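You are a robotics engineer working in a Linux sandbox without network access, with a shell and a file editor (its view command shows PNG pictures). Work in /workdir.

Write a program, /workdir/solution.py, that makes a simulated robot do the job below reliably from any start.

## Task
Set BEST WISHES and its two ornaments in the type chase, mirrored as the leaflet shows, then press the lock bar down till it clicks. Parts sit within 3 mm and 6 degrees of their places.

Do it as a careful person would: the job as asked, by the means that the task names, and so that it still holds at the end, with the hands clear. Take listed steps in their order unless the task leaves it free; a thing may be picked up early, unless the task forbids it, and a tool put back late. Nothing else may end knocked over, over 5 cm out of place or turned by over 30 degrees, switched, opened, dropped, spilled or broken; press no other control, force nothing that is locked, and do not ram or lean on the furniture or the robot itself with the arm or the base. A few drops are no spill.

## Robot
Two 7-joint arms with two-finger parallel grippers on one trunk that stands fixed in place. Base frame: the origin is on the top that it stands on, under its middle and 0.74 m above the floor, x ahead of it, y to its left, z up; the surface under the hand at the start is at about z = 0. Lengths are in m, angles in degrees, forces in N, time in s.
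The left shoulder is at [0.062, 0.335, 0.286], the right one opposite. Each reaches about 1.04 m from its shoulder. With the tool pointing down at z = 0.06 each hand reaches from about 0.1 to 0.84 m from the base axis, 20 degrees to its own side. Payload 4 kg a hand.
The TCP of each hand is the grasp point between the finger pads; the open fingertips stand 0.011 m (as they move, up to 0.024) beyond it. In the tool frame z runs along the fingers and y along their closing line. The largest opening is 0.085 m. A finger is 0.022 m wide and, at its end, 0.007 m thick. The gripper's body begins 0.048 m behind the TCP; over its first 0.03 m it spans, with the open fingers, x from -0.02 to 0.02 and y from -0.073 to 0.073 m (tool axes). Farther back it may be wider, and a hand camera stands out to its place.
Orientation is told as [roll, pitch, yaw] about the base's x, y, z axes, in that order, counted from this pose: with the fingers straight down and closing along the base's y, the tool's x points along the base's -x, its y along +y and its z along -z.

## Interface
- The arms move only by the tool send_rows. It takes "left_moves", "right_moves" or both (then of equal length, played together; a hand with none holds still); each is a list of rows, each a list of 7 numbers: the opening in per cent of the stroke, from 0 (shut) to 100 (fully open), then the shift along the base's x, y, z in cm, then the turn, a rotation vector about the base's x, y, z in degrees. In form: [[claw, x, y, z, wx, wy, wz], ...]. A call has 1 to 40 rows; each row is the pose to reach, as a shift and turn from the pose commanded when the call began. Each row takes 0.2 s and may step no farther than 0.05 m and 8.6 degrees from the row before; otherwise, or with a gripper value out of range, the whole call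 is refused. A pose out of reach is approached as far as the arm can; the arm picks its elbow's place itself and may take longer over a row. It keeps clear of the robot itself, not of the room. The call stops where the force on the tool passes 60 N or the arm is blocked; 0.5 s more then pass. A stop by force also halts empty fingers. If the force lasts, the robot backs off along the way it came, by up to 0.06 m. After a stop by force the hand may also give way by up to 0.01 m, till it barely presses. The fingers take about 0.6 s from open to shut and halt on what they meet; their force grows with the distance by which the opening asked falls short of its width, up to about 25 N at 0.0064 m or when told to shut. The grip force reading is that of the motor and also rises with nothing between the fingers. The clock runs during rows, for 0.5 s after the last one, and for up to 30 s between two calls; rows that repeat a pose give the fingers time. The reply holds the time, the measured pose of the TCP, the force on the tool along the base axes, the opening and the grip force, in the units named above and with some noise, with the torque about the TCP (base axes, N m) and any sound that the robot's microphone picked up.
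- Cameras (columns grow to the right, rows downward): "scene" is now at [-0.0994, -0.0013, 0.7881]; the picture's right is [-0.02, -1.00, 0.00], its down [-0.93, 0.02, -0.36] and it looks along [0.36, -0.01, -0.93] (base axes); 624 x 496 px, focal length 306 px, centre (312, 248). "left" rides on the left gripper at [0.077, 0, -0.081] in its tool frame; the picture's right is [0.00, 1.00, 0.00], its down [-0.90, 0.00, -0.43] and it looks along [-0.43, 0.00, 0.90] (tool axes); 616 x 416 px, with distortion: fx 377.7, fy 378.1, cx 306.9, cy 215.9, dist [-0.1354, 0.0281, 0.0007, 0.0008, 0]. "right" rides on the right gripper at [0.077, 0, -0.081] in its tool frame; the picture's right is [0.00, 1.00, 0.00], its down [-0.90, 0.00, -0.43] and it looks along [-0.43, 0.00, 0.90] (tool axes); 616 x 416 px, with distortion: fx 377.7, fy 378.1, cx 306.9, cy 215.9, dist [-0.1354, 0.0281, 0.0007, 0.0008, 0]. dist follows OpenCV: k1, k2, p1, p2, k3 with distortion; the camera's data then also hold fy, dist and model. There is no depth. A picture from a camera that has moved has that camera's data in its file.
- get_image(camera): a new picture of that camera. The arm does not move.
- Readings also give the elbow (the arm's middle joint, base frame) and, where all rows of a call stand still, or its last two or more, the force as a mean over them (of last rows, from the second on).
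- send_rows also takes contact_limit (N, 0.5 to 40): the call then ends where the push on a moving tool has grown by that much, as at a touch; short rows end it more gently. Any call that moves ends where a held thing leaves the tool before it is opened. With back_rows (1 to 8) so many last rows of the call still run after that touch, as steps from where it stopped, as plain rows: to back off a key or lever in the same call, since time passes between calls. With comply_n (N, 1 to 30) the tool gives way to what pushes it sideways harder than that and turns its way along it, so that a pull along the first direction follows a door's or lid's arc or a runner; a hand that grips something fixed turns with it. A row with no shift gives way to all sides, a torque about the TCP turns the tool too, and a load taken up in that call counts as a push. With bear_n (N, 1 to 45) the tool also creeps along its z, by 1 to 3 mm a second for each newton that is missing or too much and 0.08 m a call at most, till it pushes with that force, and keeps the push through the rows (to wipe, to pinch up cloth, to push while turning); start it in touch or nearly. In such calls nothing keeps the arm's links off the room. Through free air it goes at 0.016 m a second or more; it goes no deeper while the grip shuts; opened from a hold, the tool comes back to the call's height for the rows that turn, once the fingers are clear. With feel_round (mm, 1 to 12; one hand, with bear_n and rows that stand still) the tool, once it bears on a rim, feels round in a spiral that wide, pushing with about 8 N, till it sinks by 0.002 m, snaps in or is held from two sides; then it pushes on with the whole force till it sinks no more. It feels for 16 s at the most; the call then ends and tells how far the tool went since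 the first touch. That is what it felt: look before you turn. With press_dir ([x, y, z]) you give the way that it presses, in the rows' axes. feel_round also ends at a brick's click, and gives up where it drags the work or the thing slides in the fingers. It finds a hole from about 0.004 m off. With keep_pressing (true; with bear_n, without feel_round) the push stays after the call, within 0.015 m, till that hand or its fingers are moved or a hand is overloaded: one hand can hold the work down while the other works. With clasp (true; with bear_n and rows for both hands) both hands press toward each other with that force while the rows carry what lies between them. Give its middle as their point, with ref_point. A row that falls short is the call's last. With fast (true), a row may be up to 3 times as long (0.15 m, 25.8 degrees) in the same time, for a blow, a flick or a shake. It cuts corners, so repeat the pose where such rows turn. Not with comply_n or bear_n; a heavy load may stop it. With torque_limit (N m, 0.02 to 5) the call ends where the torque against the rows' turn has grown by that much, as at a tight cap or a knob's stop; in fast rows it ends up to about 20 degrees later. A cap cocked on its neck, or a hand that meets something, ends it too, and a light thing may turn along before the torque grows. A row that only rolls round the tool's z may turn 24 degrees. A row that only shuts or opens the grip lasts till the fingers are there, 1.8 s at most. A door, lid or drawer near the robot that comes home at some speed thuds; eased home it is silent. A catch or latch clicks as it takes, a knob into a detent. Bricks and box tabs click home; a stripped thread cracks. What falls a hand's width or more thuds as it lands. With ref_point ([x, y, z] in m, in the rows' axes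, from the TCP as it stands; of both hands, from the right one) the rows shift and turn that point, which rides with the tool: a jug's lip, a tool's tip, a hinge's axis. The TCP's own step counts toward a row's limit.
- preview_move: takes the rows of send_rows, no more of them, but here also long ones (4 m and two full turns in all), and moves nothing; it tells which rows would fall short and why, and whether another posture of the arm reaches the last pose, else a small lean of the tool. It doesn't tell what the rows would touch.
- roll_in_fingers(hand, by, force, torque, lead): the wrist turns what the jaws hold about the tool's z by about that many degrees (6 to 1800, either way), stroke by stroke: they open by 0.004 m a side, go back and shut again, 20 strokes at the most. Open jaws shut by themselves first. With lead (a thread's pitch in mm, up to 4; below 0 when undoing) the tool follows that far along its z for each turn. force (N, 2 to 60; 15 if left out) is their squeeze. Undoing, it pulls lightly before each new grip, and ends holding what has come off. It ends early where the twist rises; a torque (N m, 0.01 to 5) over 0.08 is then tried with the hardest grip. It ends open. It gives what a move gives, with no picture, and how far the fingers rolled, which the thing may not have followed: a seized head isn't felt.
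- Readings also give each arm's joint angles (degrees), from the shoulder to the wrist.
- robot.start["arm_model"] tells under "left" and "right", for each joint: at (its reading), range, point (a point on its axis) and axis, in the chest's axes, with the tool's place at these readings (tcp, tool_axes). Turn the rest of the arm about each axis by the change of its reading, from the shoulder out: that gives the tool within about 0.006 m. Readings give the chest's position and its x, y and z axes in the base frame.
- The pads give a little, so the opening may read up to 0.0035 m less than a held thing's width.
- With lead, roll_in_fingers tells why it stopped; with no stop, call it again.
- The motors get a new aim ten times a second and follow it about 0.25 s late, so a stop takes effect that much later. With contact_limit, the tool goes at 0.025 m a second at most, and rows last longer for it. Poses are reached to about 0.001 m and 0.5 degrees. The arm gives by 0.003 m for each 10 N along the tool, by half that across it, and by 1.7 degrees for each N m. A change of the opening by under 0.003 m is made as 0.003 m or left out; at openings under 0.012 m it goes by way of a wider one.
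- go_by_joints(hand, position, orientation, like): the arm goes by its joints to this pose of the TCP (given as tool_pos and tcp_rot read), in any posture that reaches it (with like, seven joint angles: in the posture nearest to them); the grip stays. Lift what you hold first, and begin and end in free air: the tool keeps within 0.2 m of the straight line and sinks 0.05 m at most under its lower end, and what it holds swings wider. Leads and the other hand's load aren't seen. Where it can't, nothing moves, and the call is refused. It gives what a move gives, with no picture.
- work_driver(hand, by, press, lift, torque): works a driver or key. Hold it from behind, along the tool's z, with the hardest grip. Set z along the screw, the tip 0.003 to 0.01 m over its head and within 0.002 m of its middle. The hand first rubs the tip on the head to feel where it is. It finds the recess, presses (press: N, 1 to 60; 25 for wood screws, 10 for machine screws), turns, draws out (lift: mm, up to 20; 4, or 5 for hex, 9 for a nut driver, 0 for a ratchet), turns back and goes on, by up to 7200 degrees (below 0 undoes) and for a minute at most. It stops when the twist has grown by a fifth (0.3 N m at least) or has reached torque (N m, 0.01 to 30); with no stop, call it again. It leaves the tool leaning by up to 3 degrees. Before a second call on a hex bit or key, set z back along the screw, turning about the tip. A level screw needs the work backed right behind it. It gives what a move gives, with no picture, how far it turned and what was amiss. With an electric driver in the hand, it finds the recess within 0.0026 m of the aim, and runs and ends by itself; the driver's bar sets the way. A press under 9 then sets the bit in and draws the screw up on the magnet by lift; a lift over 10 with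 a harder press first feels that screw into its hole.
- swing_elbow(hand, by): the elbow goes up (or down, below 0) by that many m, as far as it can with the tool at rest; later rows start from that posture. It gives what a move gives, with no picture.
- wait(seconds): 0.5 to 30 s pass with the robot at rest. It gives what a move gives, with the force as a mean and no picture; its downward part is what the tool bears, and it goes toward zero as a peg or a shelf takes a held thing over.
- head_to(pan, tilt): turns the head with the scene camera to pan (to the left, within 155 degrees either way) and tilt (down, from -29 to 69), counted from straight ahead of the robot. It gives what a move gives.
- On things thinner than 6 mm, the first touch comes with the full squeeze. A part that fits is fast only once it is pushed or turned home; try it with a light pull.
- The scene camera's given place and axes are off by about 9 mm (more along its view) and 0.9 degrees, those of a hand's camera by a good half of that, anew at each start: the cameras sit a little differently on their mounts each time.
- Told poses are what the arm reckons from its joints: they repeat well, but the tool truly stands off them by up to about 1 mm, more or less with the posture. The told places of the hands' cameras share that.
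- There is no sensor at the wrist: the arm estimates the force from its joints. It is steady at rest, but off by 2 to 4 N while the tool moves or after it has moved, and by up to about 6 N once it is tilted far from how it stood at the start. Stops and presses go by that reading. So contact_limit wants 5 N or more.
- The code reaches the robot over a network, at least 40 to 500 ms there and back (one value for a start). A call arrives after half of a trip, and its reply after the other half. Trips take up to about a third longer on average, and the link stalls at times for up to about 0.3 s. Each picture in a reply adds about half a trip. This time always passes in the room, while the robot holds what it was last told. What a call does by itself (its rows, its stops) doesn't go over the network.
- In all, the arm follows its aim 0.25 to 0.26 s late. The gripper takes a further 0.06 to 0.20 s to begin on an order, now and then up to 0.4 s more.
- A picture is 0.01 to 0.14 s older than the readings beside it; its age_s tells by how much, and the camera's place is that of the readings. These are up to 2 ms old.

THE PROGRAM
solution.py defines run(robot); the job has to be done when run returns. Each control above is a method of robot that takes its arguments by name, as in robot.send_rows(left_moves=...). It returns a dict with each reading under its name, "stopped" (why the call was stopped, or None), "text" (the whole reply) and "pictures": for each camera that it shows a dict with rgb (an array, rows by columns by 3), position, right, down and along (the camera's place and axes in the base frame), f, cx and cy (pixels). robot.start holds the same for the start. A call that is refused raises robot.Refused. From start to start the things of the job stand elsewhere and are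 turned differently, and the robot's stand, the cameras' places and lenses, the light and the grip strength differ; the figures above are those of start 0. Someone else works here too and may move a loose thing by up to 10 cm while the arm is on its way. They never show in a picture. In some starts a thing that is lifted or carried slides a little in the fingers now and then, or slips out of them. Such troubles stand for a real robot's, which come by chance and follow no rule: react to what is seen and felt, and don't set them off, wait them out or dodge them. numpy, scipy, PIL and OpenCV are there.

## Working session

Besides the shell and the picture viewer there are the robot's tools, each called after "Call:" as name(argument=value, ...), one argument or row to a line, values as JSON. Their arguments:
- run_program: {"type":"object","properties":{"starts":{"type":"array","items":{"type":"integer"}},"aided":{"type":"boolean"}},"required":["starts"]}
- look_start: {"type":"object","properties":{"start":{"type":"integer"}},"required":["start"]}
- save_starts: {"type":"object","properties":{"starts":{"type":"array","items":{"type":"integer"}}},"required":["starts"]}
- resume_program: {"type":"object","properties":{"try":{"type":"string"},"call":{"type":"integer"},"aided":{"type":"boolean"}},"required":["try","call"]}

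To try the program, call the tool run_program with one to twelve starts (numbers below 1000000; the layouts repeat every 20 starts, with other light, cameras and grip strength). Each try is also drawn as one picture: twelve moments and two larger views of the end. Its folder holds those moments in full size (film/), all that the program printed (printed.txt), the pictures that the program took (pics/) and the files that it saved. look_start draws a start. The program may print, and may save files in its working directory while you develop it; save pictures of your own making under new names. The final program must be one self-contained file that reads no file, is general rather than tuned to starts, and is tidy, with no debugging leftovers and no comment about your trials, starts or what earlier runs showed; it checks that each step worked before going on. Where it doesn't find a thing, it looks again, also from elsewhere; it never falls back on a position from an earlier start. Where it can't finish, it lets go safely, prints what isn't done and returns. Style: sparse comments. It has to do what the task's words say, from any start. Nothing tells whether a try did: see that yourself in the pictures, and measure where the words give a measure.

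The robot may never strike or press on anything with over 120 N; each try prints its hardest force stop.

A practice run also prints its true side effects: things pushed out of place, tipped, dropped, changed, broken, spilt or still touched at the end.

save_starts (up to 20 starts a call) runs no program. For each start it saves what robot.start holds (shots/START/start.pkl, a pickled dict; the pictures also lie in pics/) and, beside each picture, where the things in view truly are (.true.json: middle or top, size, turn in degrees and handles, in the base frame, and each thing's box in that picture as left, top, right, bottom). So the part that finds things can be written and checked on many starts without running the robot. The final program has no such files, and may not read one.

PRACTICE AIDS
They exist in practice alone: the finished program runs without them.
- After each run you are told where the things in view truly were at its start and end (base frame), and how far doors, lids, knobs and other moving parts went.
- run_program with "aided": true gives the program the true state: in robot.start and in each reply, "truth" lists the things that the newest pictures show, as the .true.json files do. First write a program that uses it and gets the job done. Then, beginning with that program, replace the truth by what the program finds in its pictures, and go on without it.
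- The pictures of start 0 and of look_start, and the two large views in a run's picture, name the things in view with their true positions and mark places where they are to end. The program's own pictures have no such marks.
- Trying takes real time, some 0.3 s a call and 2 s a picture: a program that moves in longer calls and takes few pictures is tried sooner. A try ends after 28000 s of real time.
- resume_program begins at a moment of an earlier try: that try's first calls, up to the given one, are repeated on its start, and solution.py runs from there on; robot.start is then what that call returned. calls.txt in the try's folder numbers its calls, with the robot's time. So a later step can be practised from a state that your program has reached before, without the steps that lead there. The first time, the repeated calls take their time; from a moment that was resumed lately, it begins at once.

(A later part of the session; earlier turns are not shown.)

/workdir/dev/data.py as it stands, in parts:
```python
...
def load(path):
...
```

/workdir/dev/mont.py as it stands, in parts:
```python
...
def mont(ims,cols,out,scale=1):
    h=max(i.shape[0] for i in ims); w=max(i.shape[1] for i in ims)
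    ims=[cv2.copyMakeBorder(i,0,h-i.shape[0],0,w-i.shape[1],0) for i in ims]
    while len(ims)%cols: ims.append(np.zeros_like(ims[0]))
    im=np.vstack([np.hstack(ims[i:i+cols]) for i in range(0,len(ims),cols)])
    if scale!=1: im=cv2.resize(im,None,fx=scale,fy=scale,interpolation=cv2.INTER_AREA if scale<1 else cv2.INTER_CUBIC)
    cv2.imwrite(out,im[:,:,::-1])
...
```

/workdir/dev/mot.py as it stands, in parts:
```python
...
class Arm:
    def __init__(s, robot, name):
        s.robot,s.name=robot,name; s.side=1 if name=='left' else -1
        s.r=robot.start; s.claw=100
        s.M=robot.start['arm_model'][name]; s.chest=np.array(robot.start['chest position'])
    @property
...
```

View /workdir/pics/o.png

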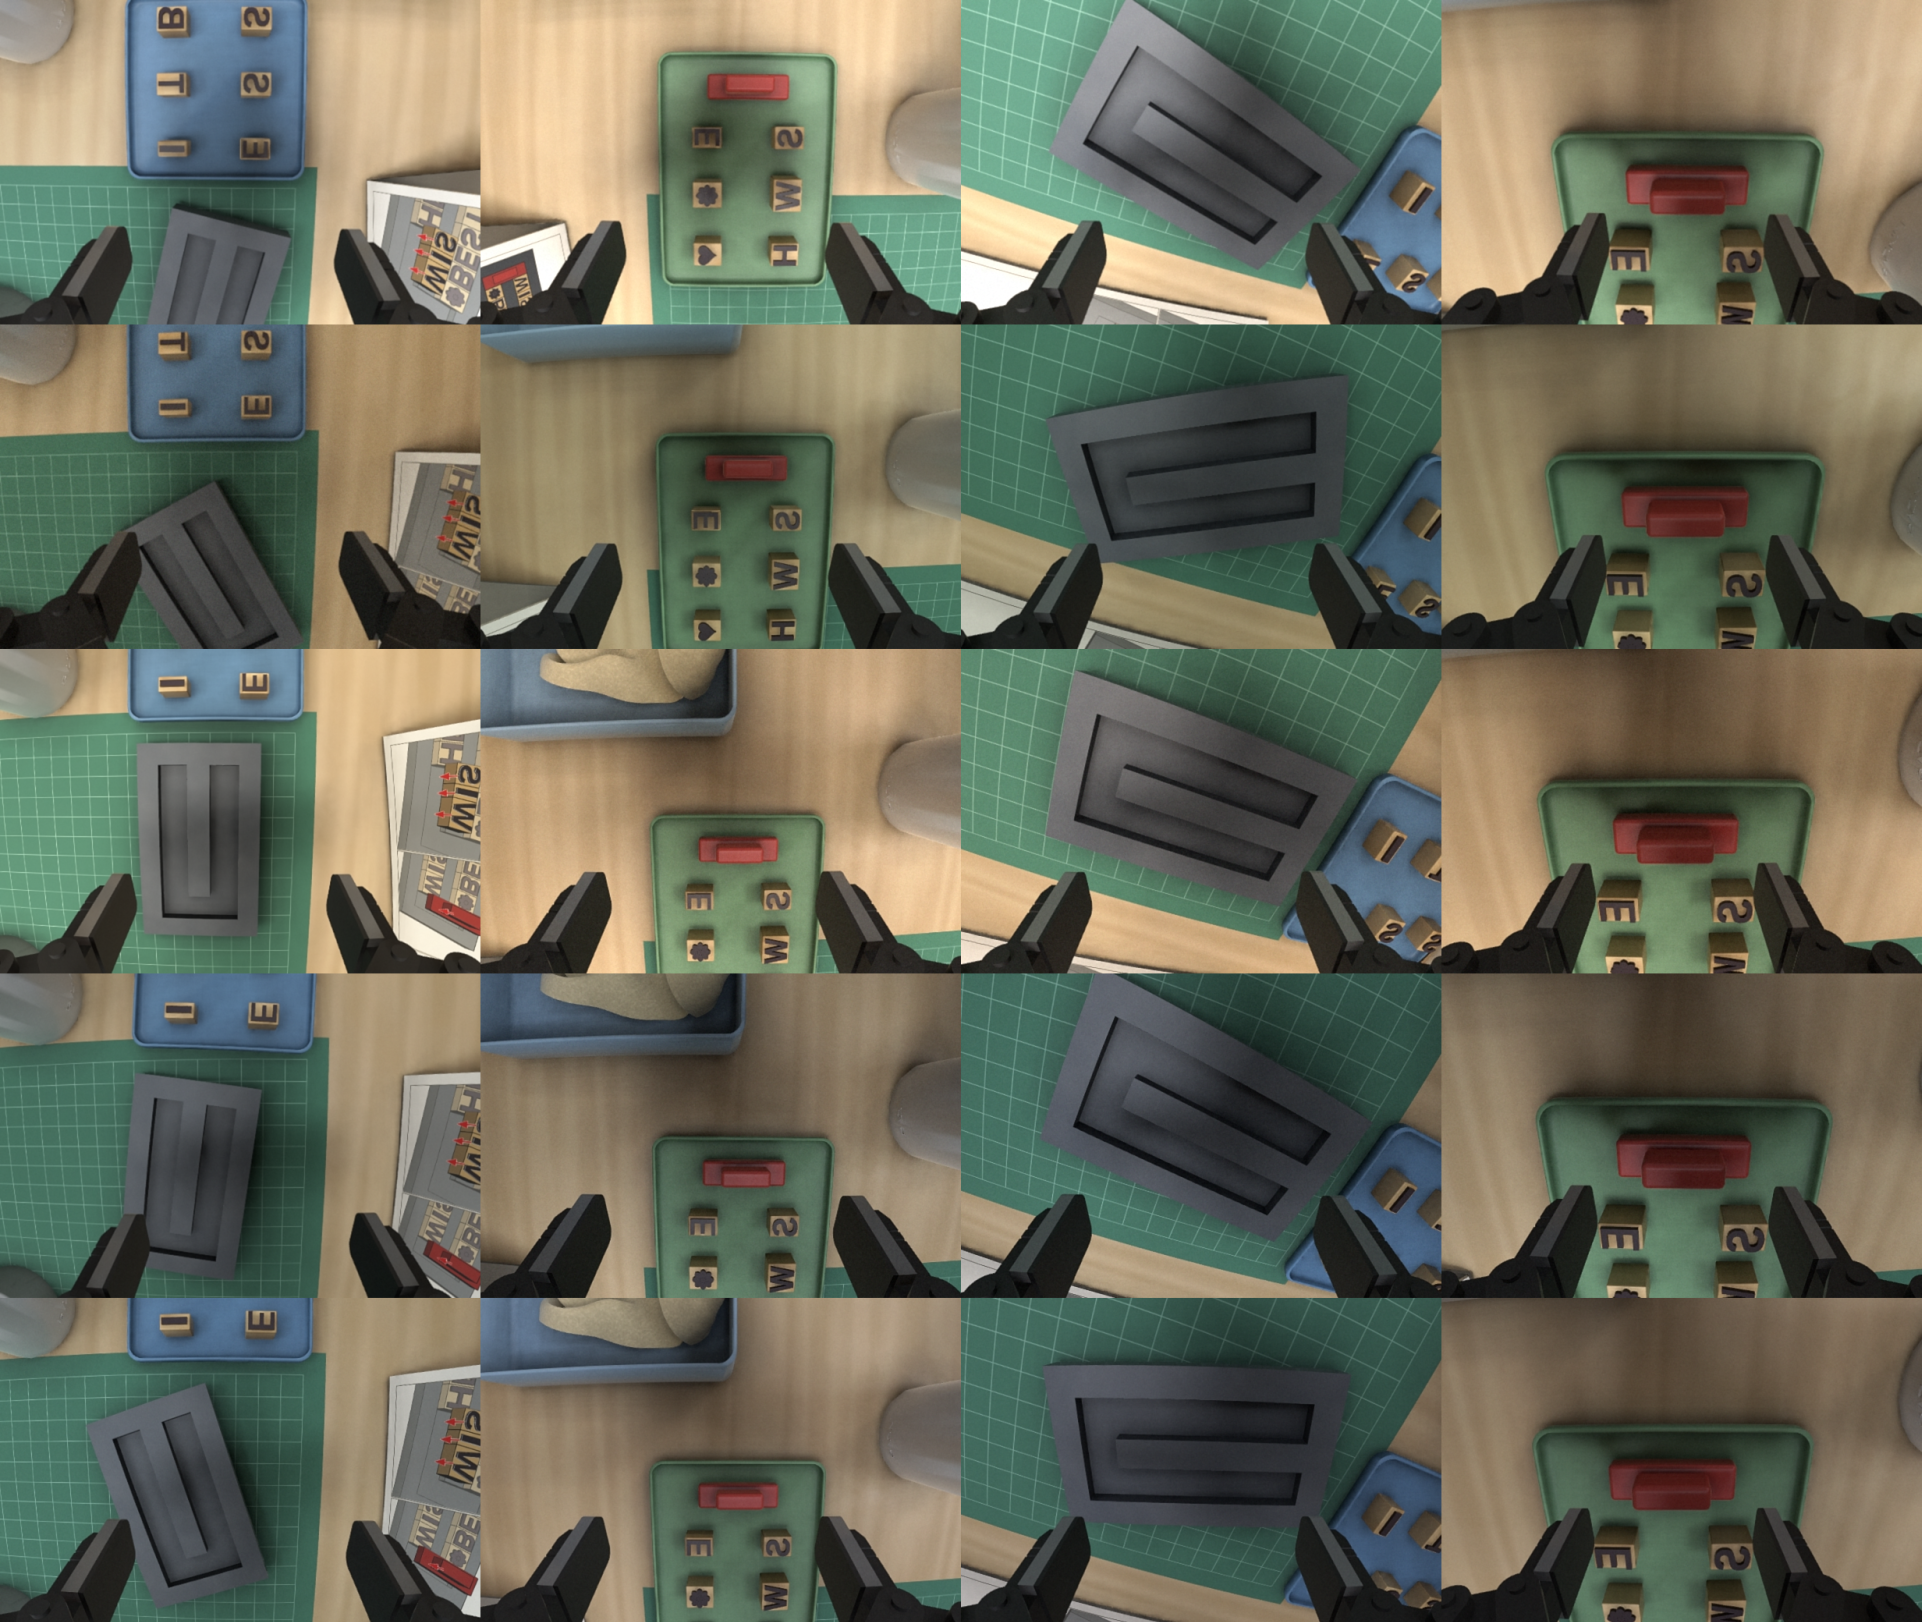

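```bash
cd /workdir; cat > dev/vis0.py <<'EOF'
import numpy as np, cv2
from scipy.spatial.transform import Rotation as Rot
from scipy.optimize import least_squares
from scipy.ndimage import gaussian_filter1d
np.set_printoptions(precision=2,suppress=True,linewidth=200)
def pose(xyz=(0,0,0),yaw=0.):
    T=np.eye(4); T[:3,:3]=Rot.from_euler('z',yaw,degrees=True).as_matrix(); T[:3,3]=xyz; return T
def nudge(v):
    T=np.eye(4); T[:3,:3]=Rot.from_rotvec(v[3:],degrees=True).as_matrix(); T[:3,3]=v[:3]; return T
def apply(T,p): return np.asarray(p)@T[:3,:3].T+T[:3,3]
inv=np.linalg.inv
def yaw_of(T): return np.degrees(np.arctan2(T[1,0],T[0,0]))
# millimetres throughout
class View:
    def __init__(s,pic,mount=np.eye(4)):
        s.rgb=pic['rgb'].astype(np.float32)
        s.told=np.eye(4); s.told[:3,:3]=Rot.from_matrix(np.array([pic['right'],pic['down'],pic['along']]).T).as_matrix(); s.told[:3,3]=np.array(pic['position'])*1000
        s.mount=mount
        s.f=np.array([pic['f'],pic.get('fy',pic['f'])]); s.c=np.array([pic['cx'],pic['cy']]); s.dist=pic.get('dist',np.zeros(5))
    @property
    def T(s): return s.told@s.mount
    def project(s,p,T=np.eye(4)):
        q=apply(inv(s.T)@T,p); z=np.maximum(q[...,2],1e-3)
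        x,y=q[...,0]/z,q[...,1]/z; k1,k2,p1,p2,_=s.dist
        r2=x*x+y*y; g=1+k1*r2+k2*r2*r2
        return np.stack([x*g+2*p1*x*y+p2*(r2+2*x*x),y*g+p1*(r2+2*y*y)+2*p2*x*y],-1)*s.f+s.c
    def sample(s,uv):
        m=uv.reshape(-1,uv.shape[-2],2).astype(np.float32)
        return cv2.remap(s.rgb,m,None,cv2.INTER_CUBIC,borderMode=cv2.BORDER_REPLICATE).reshape(uv.shape[:-1]+(3,))
    def ortho(s,T,half,res):
        a=np.arange(-round(half[0]/res),round(half[0]/res)+1)*res; b=np.arange(-round(half[1]/res),round(half[1]/res)+1)*res
        A,B=np.meshgrid(a,b)
        return s.sample(s.project(np.stack([A,B,0*A],-1),T))
LUM=np.array([1,1,1])/3; MAG=np.array([.5,-1,.5]); WOOD=np.array([1,0,-1.]); RED=np.array([1,-1,0.])
def line(a,b,out,col,step=6,trim=1.5,tag=0):
    a,b=np.array(a,float),np.array(b,float); L=np.linalg.norm(b-a); u=(b-a)/L
    n=max(1,round((L-2*trim)/step)); h=(L-2*trim)/n
    return [np.r_[a+u*(trim+h*(k+.5)),u*h/2,out,col,tag] for k in range(n)]
def measure(v,T,E,reach):
    p,t,o,c=E[:,0:3],E[:,3:6],E[:,6:9],E[:,9:12]
    uv=v.project(p,T); tan=(v.project(p+t,T)-v.project(p-t,T))/2
    n=tan[:,::-1]*[1,-1]/np.linalg.norm(tan,axis=1)[:,None]
    n*=np.sign(((v.project(p+o*.5,T)-uv)*n).sum(1))[:,None]
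    s=np.arange(-reach-3,reach+3.1,.5); k=np.linspace(-1,1,9)
    grid=uv[:,None,None]+k[None,:,None,None]*tan[:,None,None]+s[None,None,:,None]*n[:,None,None]
    prof=(v.sample(grid).mean(1)*c[:,None]).sum(-1)
    g=-gaussian_filter1d(prof,1.6,axis=1,order=1,mode='nearest')*2
    i=np.argmax(g[:,6:-6],1)+6; r=np.arange(len(E))
    a,b,d=g[r,i-1],g[r,i],g[r,i+1]
    ok=(b>=a)&(b>=d)&(uv>4).all(1)&(uv<np.array(v.rgb.shape[1::-1])-5).all(1)
    off=s[i]+np.clip(.25*(a-d)/np.minimum(a-2*b+d,-1e-6),-.5,.5)
    return uv+n*off[:,None],n,np.where(ok,b,0)
def blocked(eye,p,lo,hi):
    d=eye-p; d=np.where(np.abs(d)<1e-9,1e-9,d)
    a,b=(lo-p)/d,(hi-p)/d
    return np.maximum(np.minimum(a,b).max(1),0)<np.minimum(np.maximum(a,b).min(1),1)
def finger_block(Ttool,w,eye,p):
    Ti=inv(Ttool); e=apply(Ti,eye); q=apply(Ti,p); h=w/2
    m=np.zeros(len(p),bool)
    for sg in (1,-1):
        for (x,y0,y1,z0,z1) in ((13,h-1.5,h+10,-20,26),(16,h+5,h+19,-30,14),(22,h-1,h+60,-60,-14)):
            m|=blocked(e,q,np.array([-x,min(sg*y0,sg*y1),z0]),np.array([x,max(sg*y0,sg*y1),z1]))
    return m
def chase_edges(g,eye):
    L,W,l0,l1,w,rl,rw,dep=g; E=[]
    for poly,outer in (([(-L,-W),(L,-W),(L,W),(-L,W)],1),([(-l0,w),(l1,w),(l1,-w),(-l0,-w),(-l0,-rw),(rl,-rw),(rl,rw),(-l0,rw)],0)):
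        for i,(a,b) in enumerate(zip(poly,poly[1:]+poly[:1])):
            u=np.subtract(b,a)/np.hypot(*np.subtract(b,a)); out=np.array([u[1],-u[0],0])
            for e in line([*a,20],[*b,20],out,LUM,tag=i+(0 if outer else 4)):
                d=eye-e[:3]; wall=(20 if outer else dep)*(d@out)/(d@d)*378
                if -.3<wall<3.5: e[12]=-1
                if outer and wall<0: e[9:12]=MAG
                if wall<0: e[12]+=100 if e[12]>=0 else 0
                E.append(e)
    return np.array(E)
EOF
cat > dev/m3.py <<'EOF'
import sys; sys.path.insert(0,'dev')
from vis0 import *; from data import *
G0=np.array([90,55,71.5,71.5,35.9,49.2,10.05,10])
res_all={}
for s in (0,2,3,5,8,9):
  truth,P=load(f'runs/006_start{s}/shots.pkl')
  t=[t for t in truth if t['name']=='type chase'][0]; C0=pose([t['centre'][0]*1e3,t['centre'][1]*1e3,0],t['yaw'])
  for cam in ('right','left'):
    Q=[p for p in P if p['cam']==cam and p['name']=='cal']
    V=[View(p) for p in Q]; Cs=[]; obs=[]
    for v,p in zip(V,Q):
        C=C0.copy(); Tt=p['T'].copy(); Tt[:3,3]*=1000
        for reach in (24,14,6,3,3):
            eye=apply(inv(C),v.T[:3,3]); E=chase_edges(G0,eye)
            keep=(E[:,12]>=0)&~finger_block(Tt,p['w']*1e3,v.T[:3,3],apply(C,E[:,:3])); E=E[keep]
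            uv,n,st=measure(v,C,E,reach); w=np.clip(st/3,0,1)*(st>.7)
            f=lambda x:np.r_[((v.project(E[:,:3],C@nudge(x))-uv)*n).sum(1)*w,x*[.01,.01,.1,.3,.3,.01]]
            r=least_squares(f,np.zeros(6),loss='cauchy',f_scale=max(.4,reach/6)); C=C@nudge(r.x)
        rr=((uv-v.project(E[:,:3],C))*n).sum(1)
        mm=np.abs(((v.project(E[:,:3]+E[:,6:9],C)-v.project(E[:,:3],C))*n).sum(1))
        for e,a,b,c in zip(E,rr,st,mm):
            if b>1.5 and abs(a)<2: res_all.setdefault(int(e[12]),[]).append((a/c,b))
        Cs.append(C); obs.append((E,uv,n,w))
    def f(x):
        M=nudge(x[:6]); C=C0@nudge(np.r_[x[6:8],0,0,0,x[8]]); out=[]
        for v,(E,uv,n,w) in zip(V,obs):
            v.mount=M; out.append(((v.project(E[:,:3],C)-uv)*n).sum(1)*w)
        return np.concatenate(out)
    r=least_squares(f,np.zeros(9),loss='cauchy',f_scale=.7); M=nudge(r.x[:6]); C=C0@nudge(np.r_[r.x[6:8],0,0,0,r.x[8]])
    print(s,cam,r.x,'rms %.2f'%np.sqrt(np.mean(np.clip(r.fun,-3,3)**2)))
    for v,Ci in zip(V,Cs):
        D=inv(C)@v.told@M@inv(v.told)@Ci
        print('     ',D[:3,3],Rot.from_matrix(D[:3,:3]).as_rotvec(degrees=True))
    np.save(f'dev/mount_{s}_{cam}.npy',M)
for k in sorted(res_all):
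    a=np.array(res_all[k]); print(k,len(a),'out mm %.3f sd %.3f strength %.1f'%(np.median(a[:,0]),np.std(a[:,0]),np.median(a[:,1])))
EOF
time python3 dev/m3.py
```

```text
0 right [ 5.56  2.33 15.    0.14 -0.3   0.61 -1.66 -0.52 -0.5 ] rms 0.37
      [-0.07  0.02 -0.16] [0.05 0.04 0.01]
      [-0.01  0.06 -0.17] [-0.03  0.22  0.06]
      [0.13 0.32 0.62] [ 0.34  0.15 -0.06]
      [ 0.04 -0.01  0.15] [-0.03 -0.33 -0.01]
0 left [ 0.7  -2.54 -0.25  0.35 -0.17  0.16  0.3   0.69 -0.21] rms 0.52
      [-0.12 -0.02  0.24] [ 0.08 -0.14 -0.03]
      [-0.09  0.07 -0.14] [ 0.02 -0.04  0.01]
      [-0.32  0.07  0.11] [ 0.08  0.17 -0.01]
      [0.63 0.06 0.14] [ 0.05  0.03 -0.09]
2 right [ 2.95 -1.8  -0.63 -0.18 -0.05 -0.13  0.7   0.18 -0.92] rms 0.47
      [ 0.1  -0.08  0.02] [0.09 0.14 0.02]
      [-0.52  0.14 -0.35] [-0.01  0.41  0.05]
      [0.21 0.36 0.62] [ 0.21  0.22 -0.01]
      [-0.01 -0.04  0.19] [ 0.21 -0.24 -0.05]
2 left [-3.18  0.31 -3.38 -0.22  0.03 -1.1  -0.04 -0.35  0.37] rms 0.43
      [-0.15 -0.06 -0.11] [-0.21 -0.11  0.02]
      [-0.02  0.01 -0.07] [-0.11 -0.    0.  ]
      [-0.07 -0.01 -0.08] [ 0.01  0.13 -0.01]
      [0.43 0.1  0.28] [ 0.06  0.16 -0.09]
3 right [-2.78  7.39 -4.81  0.05  1.01 -0.4  -1.03 -2.69  0.66] rms 0.38
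      [-0.07  0.03  0.3 ] [0.1  0.16 0.01]
      [-0.15  0.08 -0.29] [-0.    0.15 -0.01]
      [ 0.08 -0.07 -0.11] [-0.21  0.15  0.  ]
      [-0.01 -0.05 -0.14] [ 0.15 -0.07 -0.06]
3 left [-2.19  2.83  0.44  0.04  0.1  -0.82 -1.14 -0.83  0.98] rms 0.48
      [-0.04 -0.01  0.45] [ 0.15 -0.05 -0.02]
      [-0.16 -0.04 -0.04] [-0.16  0.15  0.03]
      [-0.02  0.04  0.17] [ 0.03 -0.01 -0.  ]
      [ 0.8   0.01 -0.07] [0.05 0.1  0.08]
5 right [ 5.45 -2.15 -8.98  0.03 -0.45  0.99 -0.66  1.86 -1.65] rms 0.37
      [-0.08 -0.01 -0.07] [0.11 0.12 0.01]
      [ 0.    0.09 -0.13] [0.11 0.25 0.01]
      [ 0.05 -0.09 -0.17] [-0.13  0.18  0.01]
      [-0.08  0.01  0.15] [-0.01 -0.26  0.01]
5 left [ 3.55  1.05 -0.36 -0.04 -0.01  0.79  0.53  0.06 -1.12] rms 0.48
      [-0.19  0.   -0.01] [ 0.02 -0.09 -0.  ]
      [-0.05  0.07 -0.24] [-0.04  0.13  0.03]
      [-0.   -0.09 -0.26] [ 0.01  0.24 -0.03]
      [ 0.49 -0.01  0.29] [-0.12  0.02 -0.03]
8 right [-4.36 -6.98 -2.18 -0.31 -0.04 -0.9   1.8  -0.28  1.26] rms 0.38
      [-0.25 -0.03  0.01] [ 0.12 -0.09 -0.03]
      [-0.4   0.12 -0.1 ] [ 0.22 -0.03 -0.03]
      [-0.09 -0.14 -0.35] [-0.12 -0.01  0.02]
      [0.18 0.01 0.21] [ 0.39 -0.47 -0.06]
8 left [-1.17  3.    9.65 -0.04 -0.03 -0.78  0.36 -0.32  0.51] rms 0.46
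      [-0.08  0.01 -0.1 ] [ 0.   -0.05 -0.02]
      [-0.34  0.08 -0.13] [0.15 0.07 0.02]
      [-0.01 -0.09 -0.22] [-0.01  0.11 -0.01]
      [0.65 0.05 0.23] [ 0.11  0.16 -0.05]
9 right [-0.88  1.38  4.28 -0.1   0.1  -0.45  1.56  1.6   0.34] rms 0.39
      [-0.24 -0.08 -0.12] [ 0.06  0.04 -0.01]
      [-0.07  0.    0.1 ] [0.06 0.11 0.02]
      [ 0.14 -0.11 -0.27] [-0.15  0.15  0.02]
      [0.08 0.06 0.21] [ 0.06 -0.43  0.07]
9 left [ 2.67  1.45  0.49 -0.42  0.28 -0.31  0.84  0.69  0.7 ] rms 0.48
      [-0.03  0.05  0.05] [ 0.13 -0.08 -0.04]
      [-0.15  0.06 -0.08] [0.11 0.22 0.06]
      [-0.07 -0.1  -0.18] [-0.1  -0.13  0.05]
      [ 0.87 -0.09  0.22] [-0.01  0.2   0.12]
0 190 out mm -0.036 sd 0.033 strength 13.3
2 210 out mm -0.050 sd 0.037 strength 15.3
4 542 out mm 0.000 sd 0.059 strength 19.3
5 336 out mm -0.717 sd 0.240 strength 26.5
6 554 out mm 0.010 sd 0.064 strength 22.4
7 115 out mm 0.483 sd 0.136 strength 18.6
8 262 out mm 0.003 sd 0.037 strength 14.2
9 18 out mm -0.173 sd 0.036 strength 13.6
10 238 out mm -0.003 sd 0.038 strength 20.3
11 127 out mm 0.493 sd 0.153 strength 20.2
100 977 out mm -0.004 sd 0.092 strength 5.5
101 555 out mm -0.074 sd 0.178 strength 6.7
102 955 out mm -0.006 sd 0.095 strength 5.4
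103 701 out mm 0.075 sd 0.124 strength 5.1
104 276 out mm -0.032 sd 0.072 strength 8.0
105 89 out mm -0.084 sd 0.421 strength 13.5
106 294 out mm -0.018 sd 0.058 strength 13.0
107 12 out mm 0.615 sd 0.036 strength 11.8
108 548 out mm -0.023 sd 0.066 strength 6.8
109 100 out mm 0.514 sd 0.170 strength 5.2
110 520 out mm -0.025 sd 0.061 strength 9.4
111 12 out mm 0.521 sd 0.053 strength 11.0
real	0m3.111s
user	0m3.194s
sys	0m0.148s
```

```bash
cd /workdir; cat > dev/m4.py <<'EOF'
import sys; sys.path.insert(0,'dev')
from vis0 import *; from data import *
for G0 in (np.array([90,55,71.0,72.2,35.9,49.5,10.05,10]),):
 res_all={}
 for s in (0,2,3,5,8,9):
  truth,P=load(f'runs/006_start{s}/shots.pkl')
  t=[t for t in truth if t['name']=='type chase'][0]; C0=pose([t['centre'][0]*1e3,t['centre'][1]*1e3,0],t['yaw'])
  for cam in ('right','left'):
    Q=[p for p in P if p['cam']==cam and p['name']=='cal']
    M=np.load(f'dev/mount_{s}_{cam}.npy')
    V=[View(p,M) for p in Q]; Cs=[]; obs=[]
    for v,p in zip(V,Q):
        C=C0.copy(); Tt=p['T'].copy(); Tt[:3,3]*=1000
        for reach in (14,6,3,3):
            eye=apply(inv(C),v.T[:3,3]); E=chase_edges(G0,eye)
            keep=(E[:,12]>=0)&~finger_block(Tt,p['w']*1e3,v.T[:3,3],apply(C,E[:,:3])); E=E[keep]
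            uv,n,st=measure(v,C,E,reach); w=np.clip(st/8,0,1)*(st>.7)
            f=lambda x:np.r_[((v.project(E[:,:3],C@nudge(x))-uv)*n).sum(1)*w,x*[.01,.01,.1,.3,.3,.01]]
            r=least_squares(f,np.zeros(6),loss='cauchy',f_scale=max(.4,reach/6)); C=C@nudge(r.x)
        rr=((uv-v.project(E[:,:3],C))*n).sum(1)
        mm=np.abs(((v.project(E[:,:3]+E[:,6:9],C)-v.project(E[:,:3],C))*n).sum(1))
        for e,a,b,c in zip(E,rr,st,mm):
            if b>1.5 and abs(a)<3: res_all.setdefault(int(e[12]),[]).append((a/c,b))
        Cs.append(C); obs.append((E,uv,n,w))
    def f(x):
        M=nudge(x[:6]); C=C0@nudge(np.r_[x[6:8],0,0,0,0*x[8]]); out=[]
        for v,(E,uv,n,w) in zip(V,obs):
            v.mount=M; out.append(((v.project(E[:,:3],C)-uv)*n).sum(1)*w)
        return np.concatenate(out)
    r=least_squares(f,np.zeros(9),loss='cauchy',f_scale=.7); M1=nudge(r.x[:6]); C=C0@nudge(np.r_[r.x[6:8],0,0,0,0])
    print(s,cam,r.x,'rms %.2f'%np.sqrt(np.mean(np.clip(r.fun,-3,3)**2)))
    for v,Ci in zip(V,Cs):
        D=inv(C)@v.told@M1@inv(v.told@M)@Ci
        if s in (0,5): print('     ',D[:3,3],Rot.from_matrix(D[:3,:3]).as_rotvec(degrees=True))
    np.save(f'dev/mount_{s}_{cam}.npy',M1)
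 for k in sorted(res_all):
    a=np.array(res_all[k]); print(k,len(a),'out mm %.3f sd %.3f strength %.1f'%(np.median(a[:,0]),np.std(a[:,0]),np.median(a[:,1])))
EOF
time python3 dev/m4.py; fc-list | grep -i -E "bold" | head
```

```text
0 right [ 4.67  2.14 14.91  0.1  -0.    0.18 -1.76 -0.52  0.  ] rms 0.14
      [ 0.05  0.03 -0.14] [0.1  0.01 0.03]
      [ 0.08  0.04 -0.1 ] [0.04 0.17 0.03]
      [-0.07  0.05  0.15] [ 0.   -0.11  0.04]
      [ 0.02  0.06 -0.04] [ 0.21 -0.07  0.  ]
0 left [ 0.51 -2.58 -0.21  0.34 -0.08 -0.03  0.18  0.65  0.  ] rms 0.19
      [ 0.06 -0.08  0.21] [ 0.11 -0.04 -0.04]
      [-0.03  0.09 -0.13] [ 0.03 -0.    0.02]
      [-0.14  0.1   0.16] [0.11 0.09 0.  ]
      [0.14 0.02 0.01] [ 0.05 -0.12 -0.04]
2 right [ 1.09 -1.88 -0.84 -0.17  0.45 -0.94  0.45  0.07  0.  ] rms 0.27
2 left [-2.79  0.01 -3.36 -0.3  -0.1  -0.77 -0.17 -0.37  0.  ] rms 0.17
3 right [-1.5   7.12 -4.89 -0.02  0.62  0.17 -1.11 -2.7   0.  ] rms 0.19
3 left [-1.21  3.3   0.42  0.17 -0.28  0.07 -1.16 -0.78  0.  ] rms 0.19
5 right [ 1.73 -2.21 -9.23  0.03  0.58 -0.42 -0.76  1.81  0.  ] rms 0.21
      [0.04 0.04 0.02] [0.4  0.16 0.07]
      [0.2  0.04 0.03] [0.22 0.51 0.06]
      [-0.07 -0.06 -0.06] [-0.05 -0.19  0.1 ]
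      [-0.07  0.17  0.11] [ 0.57 -0.   -0.01]
5 left [ 2.75  0.78 -0.39 -0.09  0.31 -0.27  0.42  0.02  0.  ] rms 0.22
      [-0.08  0.01  0.02] [ 0.15  0.07 -0.02]
      [-0.01  0.05 -0.2 ] [0.05 0.03 0.02]
      [ 0.2  -0.06 -0.19] [ 0.05  0.41 -0.06]
      [0.05 0.09 0.22] [ 0.2   0.01 -0.09]
8 right [-1.63 -6.71 -2.43 -0.21 -0.81  0.18  1.54 -0.29  0.  ] rms 0.23
8 left [-0.82  2.91  9.64 -0.06 -0.21 -0.31  0.22 -0.28  0.  ] rms 0.20
9 right [-0.28  1.07  4.24 -0.19 -0.08 -0.15  1.51  1.6   0.  ] rms 0.17
9 left [ 3.37  1.85  0.5  -0.32  0.01  0.34  0.84  0.74  0.  ] rms 0.19
0 190 out mm -0.035 sd 0.033 strength 13.3
2 212 out mm -0.041 sd 0.034 strength 15.3
4 542 out mm -0.007 sd 0.048 strength 19.4
5 339 out mm -0.059 sd 0.053 strength 26.4
6 554 out mm 0.002 sd 0.054 strength 22.4
7 116 out mm 0.031 sd 0.060 strength 18.7
8 261 out mm -0.001 sd 0.035 strength 14.3
9 18 out mm 0.158 sd 0.037 strength 13.7
10 238 out mm 0.001 sd 0.038 strength 20.3
11 125 out mm 0.054 sd 0.059 strength 20.3
100 986 out mm 0.002 sd 0.077 strength 5.6
101 566 out mm -0.073 sd 0.089 strength 6.7
102 959 out mm 0.001 sd 0.083 strength 5.4
103 697 out mm 0.057 sd 0.105 strength 5.1
104 274 out mm -0.045 sd 0.065 strength 7.9
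105 88 out mm -0.023 sd 0.076 strength 13.6
106 294 out mm -0.015 sd 0.058 strength 13.1
107 12 out mm 0.069 sd 0.033 strength 11.9
108 548 out mm -0.021 sd 0.064 strength 6.7
109 100 out mm 0.269 sd 0.078 strength 5.1
110 520 out mm -0.024 sd 0.059 strength 9.4
111 12 out mm 0.006 sd 0.031 strength 11.2
real	0m2.690s
user	0m2.848s
sys	0m0.075s
bash: fc-list: command not found
```

```bash
cd /workdir; cat > dev/m5.py <<'EOF'
import sys; sys.path.insert(0,'dev')
from vis0 import *; from data import *; from mont import mont
truth,P=load('runs/006_start2/shots.pkl')
ims=[]
def crop(p,v,X,r,sc):
    u,w=v.project(X).round().astype(int); im=cv2.copyMakeBorder(p['rgb'],200,200,200,200,0)[w+200-r:w+200+r,u+200-r:u+200+r]
    return cv2.resize(im,None,fx=sc,fy=sc,interpolation=cv2.INTER_CUBIC)
for p in P:
    if 'block' in p['name'] and p['cam']=='left' or p['name'] in('letter b block','letter t block'):
        v=View(p,np.load(f"dev/mount_2_{p['cam']}.npy")); X=p['T'][:3,3]*1000; X[2]=18
        ims.append(crop(p,v,X,55,4))
mont(ims,4,'pics/o.png')
ims=[]
for i in (26,25,24,15):
    p=P[i]; v=View(p,np.load(f"dev/mount_2_{p['cam']}.npy")); ims.append(crop(p,v,np.array([240,-374,18.]),110,4)[200:680])
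mont(ims,2,'pics/o2.png')
EOF
python3 dev/m5.py
```

```text
(no output)
```

View /workdir/pics/o.png

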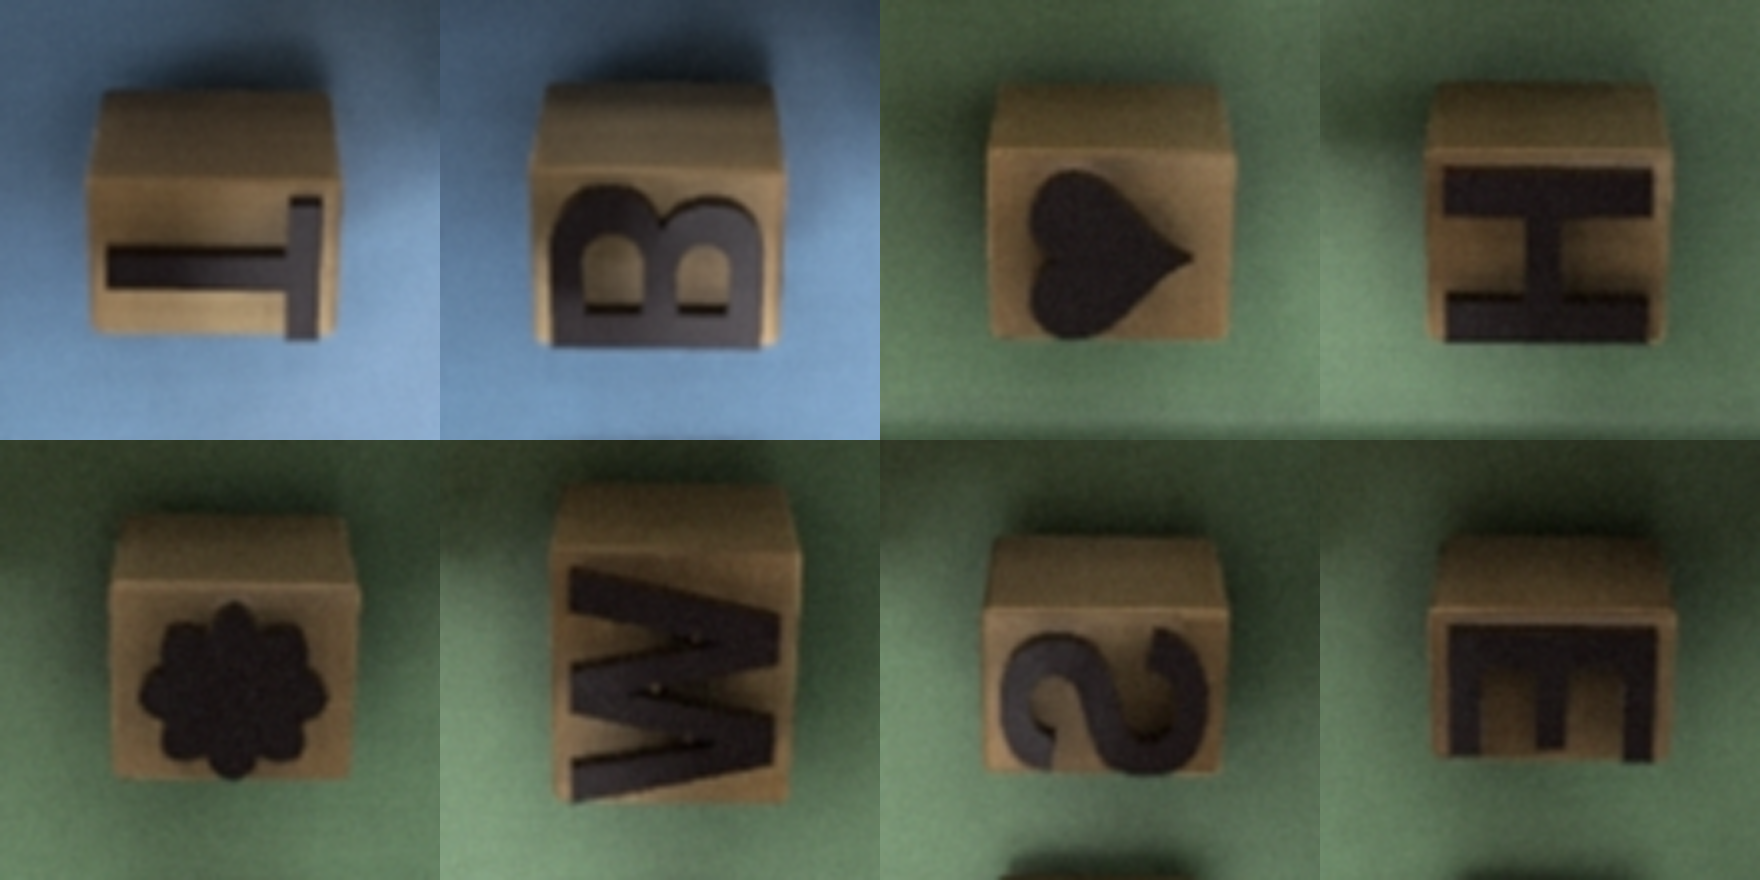

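View /workdir/pics/o2.png

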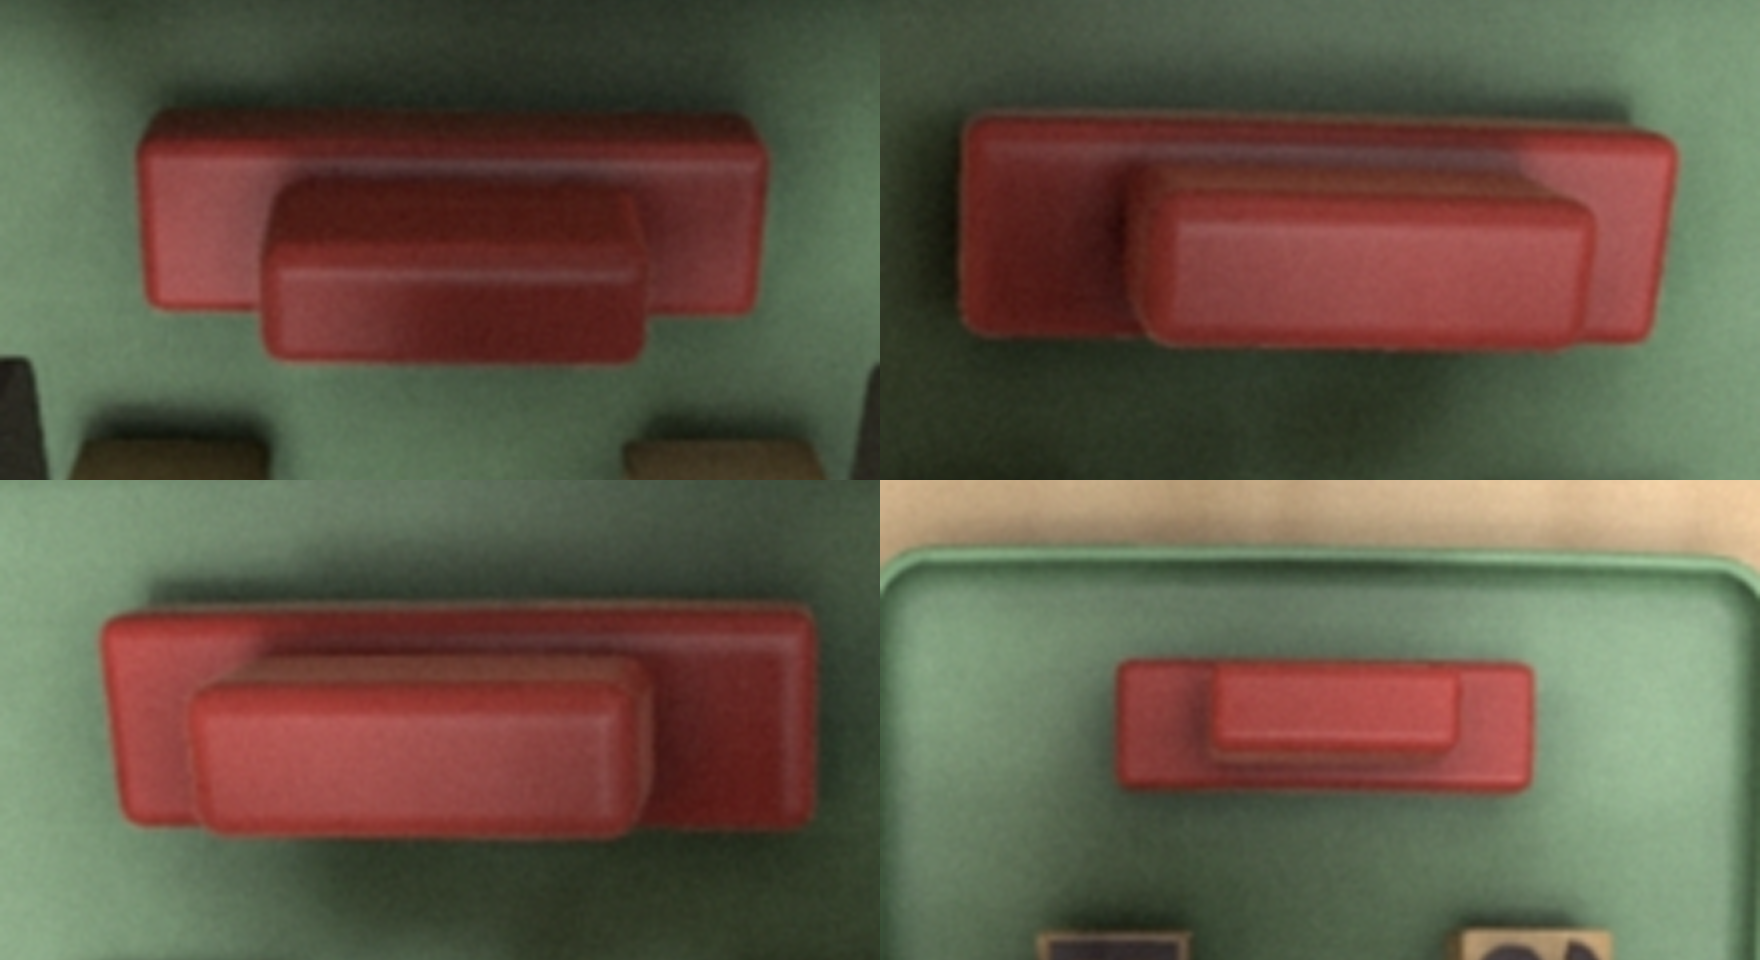

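```bash
cd /workdir; cat >> dev/vis0.py <<'EOF'
def box_outline(lo,hi,r,eye,col,step=4,tag0=0):
    lo,hi=np.array(lo,float)+r,np.array(hi,float)-r; E=[]
    for ax in range(3):
        i,j=(ax+1)%3,(ax+2)%3
        for si in (-1,1):
            for sj in (-1,1):
                a=np.zeros(3); a[i]=hi[i] if si>0 else lo[i]; a[j]=hi[j] if sj>0 else lo[j]; b=a.copy(); a[ax],b[ax]=lo[ax],hi[ax]
                d=eye-a
                if d[i]*si*d[j]*sj>=0: continue
                n=np.zeros(3); n[i],n[j]=si*abs(d[j]),sj*abs(d[i]); n/=np.linalg.norm(n)
                E+=line(a+r*n,b+r*n,n,col,step,.7,tag=tag0+ax*4+(si+1)+(sj+1)//2)
    return E
EOF
cat > dev/m6.py <<'EOF'
import sys; sys.path.insert(0,'dev')
from vis0 import *; from data import *; import pickle
W={'heart':22,'daisy':22,'t':18,'s':19,'e':18,'b':20,'h':22,'i':13,'w':29}
def kind(n): return 'bar' if 'bar' in n else n.split()[1] if 'letter' in n else n.split()[0]
rows=[];views=[]
H=20.5;r0=.8
for s in (0,2,3,5,8,9):
  truth,P=load(f'runs/006_start{s}/shots.pkl')
  for t in truth:
    if not('block' in t['name'] or 'bar' in t['name']): continue
    k=kind(t['name']); cam='left' if t['centre'][1]<0 else 'right'; M=np.load(f'dev/mount_{s}_{cam}.npy')
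    for p in P:
        if p['cam']!=cam or p['name']=='cal': continue
        v=View(p,M); B=pose([t['centre'][0]*1e3,t['centre'][1]*1e3,4],t['yaw']); Tt=p['T'].copy(); Tt[:3,3]*=1000
        uv=v.project(np.array([0,0,15.]),B)
        if not(60<uv[0]<556 and 50<uv[1]<370): continue
        ok=True
        for reach in (10,5,3):
            eye=apply(inv(B),v.T[:3,3])
            if k=='bar':
                bx=[(np.array([-11,-35.5,0]),np.array([11,35.5,12.])),(np.array([-7,-20,8]),np.array([7,20,32.]))]
                E=np.array(box_outline(*bx[0],1.5,eye,RED)+box_outline(*bx[1],2.5,eye,RED,tag0=12))
                far=E[:,:3]+E[:,6:9]*1.5; far=far+(far-eye)*.5
                E=E[~(blocked(eye,far,*bx[0])|blocked(eye,far,*bx[1]))]
            else:
                w=W[k]/2; E=np.array(box_outline([-w,-12.5,0],[w,12.5,H],r0,eye,WOOD))
                far=E[:,:3]+E[:,6:9]*-.7; far=far+(far-eye)*.5
                E=E[~blocked(eye,far,np.array([-w+1.5,-10.5,22.9]),np.array([w-1.5,10.5,23]))|(E[:,2]<10)]
            if finger_block(Tt,p['w']*1e3,v.T[:3,3],apply(B,E[:,:3])).any(): ok=False;break
            uv,n,st=measure(v,B,E,reach); wt=np.clip(st/8,0,1)*(st>.7)
            f=lambda x:np.r_[((v.project(E[:,:3],B@pose([x[0],x[1],0],x[2]))-uv)*n).sum(1)*wt,x*.3]
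            r=least_squares(f,np.zeros(3),loss='cauchy',f_scale=max(.6,reach/6)); B=B@pose([r.x[0],r.x[1],0],r.x[2])
        if not ok: continue
        rr=((uv-v.project(E[:,:3],B))*n).sum(1); mm=np.abs(((v.project(E[:,:3]+E[:,6:9],B)-v.project(E[:,:3],B))*n).sum(1))
        good=(st>2)&(abs(rr)<2.5)
        rows.append((k,E[good],rr[good]/mm[good],mm[good],s,cam)); views.append((k,s,t['centre'],P.index(p) if 0 else [q is p for q in P].index(True),cam,B))
pickle.dump(views,open('dev/views.pkl','wb'))
# linear model: residual = dims + rounding + per-view shift
from scipy.sparse import lil_matrix
from scipy.sparse.linalg import lsqr
names=['w_'+k for k in W]+['depth','H','r','bx','by','bH','br','hx','hy','hH','hr']
N=sum(len(r[1]) for r in rows); A=lil_matrix((N+2*len(rows),len(names)+2*len(rows))); y=np.zeros(N+2*len(rows)); i=0
for vi,(k,E,res,mm,s,cam) in enumerate(rows):
    for e,rs,m in zip(E,res,mm):
        n=e[6:9]; top=n[2] if n[2]>0 else 0; rd=1-np.abs(n).sum()
        if k=='bar':
            pre='h' if e[12]>=12 else 'b'; co={pre+'x':abs(n[0])/2,pre+'y':abs(n[1])/2,pre+'H':top if pre=='b' else 0,pre+'r':rd}
        else: co={'w_'+k:abs(n[0])/2,'depth':abs(n[1])/2,'H':top,'r':rd}
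        for a,b in co.items(): A[i,names.index(a)]=b*m
        A[i,len(names)+2*vi]=n[0]*m;A[i,len(names)+2*vi+1]=n[1]*m; y[i]=rs*m; i+=1
for j in range(2*len(rows)): A[i+j,len(names)+j]=.1
x=lsqr(A.tocsr(),y,damp=.01,iter_lim=5000)[0]
base=list(W.values())+[25,H,r0,22,71,12,1.5,14,40,32,2.5]
for a,b,c in zip(names,base,x): print(a,round(b+c,2),end='; ')
print(len(rows),np.std((A@x-y)[:N]))
EOF
time python3 dev/m6.py
```

```text
w_heart 21.51; w_daisy 22.35; w_t 18.03; w_s 18.77; w_e 17.34; w_b 20.19; w_h 22.04; w_i 12.85; w_w 28.97; depth 25.01; H 21.17; r 0.89; bx 21.58; by 71.05; bH 12.64; br 2.09; hx 12.85; hy 39.39; hH 32.0; hr 2.01; 347 0.3670486128972581
real	0m5.217s
user	0m5.286s
sys	0m0.114s
```

```bash
cd /workdir; cat > dev/m7.py <<'EOF'
import sys; sys.path.insert(0,'dev')
from vis0 import *; from data import *; import pickle; from mont import mont
views=pickle.load(open('dev/views.pkl','rb'))
PP={s:load(f'runs/006_start{s}/shots.pkl')[1] for s in (0,2,3,5,8,9)}
acc={}; col=[]
for k,s,c,i,cam,B in views:
    if k=='bar': continue
    v=View(PP[s][i],np.load(f'dev/mount_{s}_{cam}.npy')); eye=apply(inv(B),v.T[:3,3])-[0,0,22]
    ang=np.degrees(np.arctan2(np.hypot(*eye[:2]),eye[2]))
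    if ang>22: continue
    o=v.ortho(B@pose([0,0,22]),(16,14),.1); f=o[...,0]-o[...,2]
    acc.setdefault(k,[]).append((f,ang,np.linalg.norm(eye)))
ims=[];out={}
for k,L in acc.items():
    print(k,len(L),[(int(a),int(d)) for f,a,d in L][:8])
    m=np.mean([f for f,a,d in L],0); out[k]=m
    ims.append(cv2.cvtColor(np.clip(m*2.5+40,0,255).astype(np.uint8),cv2.COLOR_GRAY2RGB)[::-1].copy())
mont(ims,5,'pics/o.png'); pickle.dump(out,open('dev/gl.pkl','wb'))
EOF
python3 dev/m7.py
```

```text
heart 10 [(15, 254), (17, 256), (6, 249), (5, 245), (16, 256), (18, 257), (17, 247), (16, 245)]
t 12 [(14, 237), (7, 115), (15, 254), (12, 131), (15, 261), (8, 136), (12, 260), (11, 137)]
s 42 [(14, 251), (9, 134), (2, 230), (7, 115), (14, 237), (7, 116), (19, 123), (19, 122)]
e 19 [(12, 235), (8, 246), (9, 134), (5, 246), (3, 248), (8, 137), (9, 253), (12, 251)]
b 12 [(19, 244), (7, 115), (16, 256), (11, 129), (11, 257), (8, 135), (16, 265), (11, 137)]
daisy 12 [(6, 245), (7, 134), (13, 256), (6, 137), (8, 246), (5, 134), (5, 246), (6, 135)]
h 10 [(19, 260), (20, 261), (14, 256), (13, 251), (20, 261), (21, 262), (21, 253), (20, 251)]
i 6 [(18, 243), (13, 252), (15, 258), (17, 266), (18, 259), (17, 253)]
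w 12 [(13, 250), (6, 133), (18, 261), (6, 137), (15, 253), (4, 135), (12, 251), (6, 134)]
```

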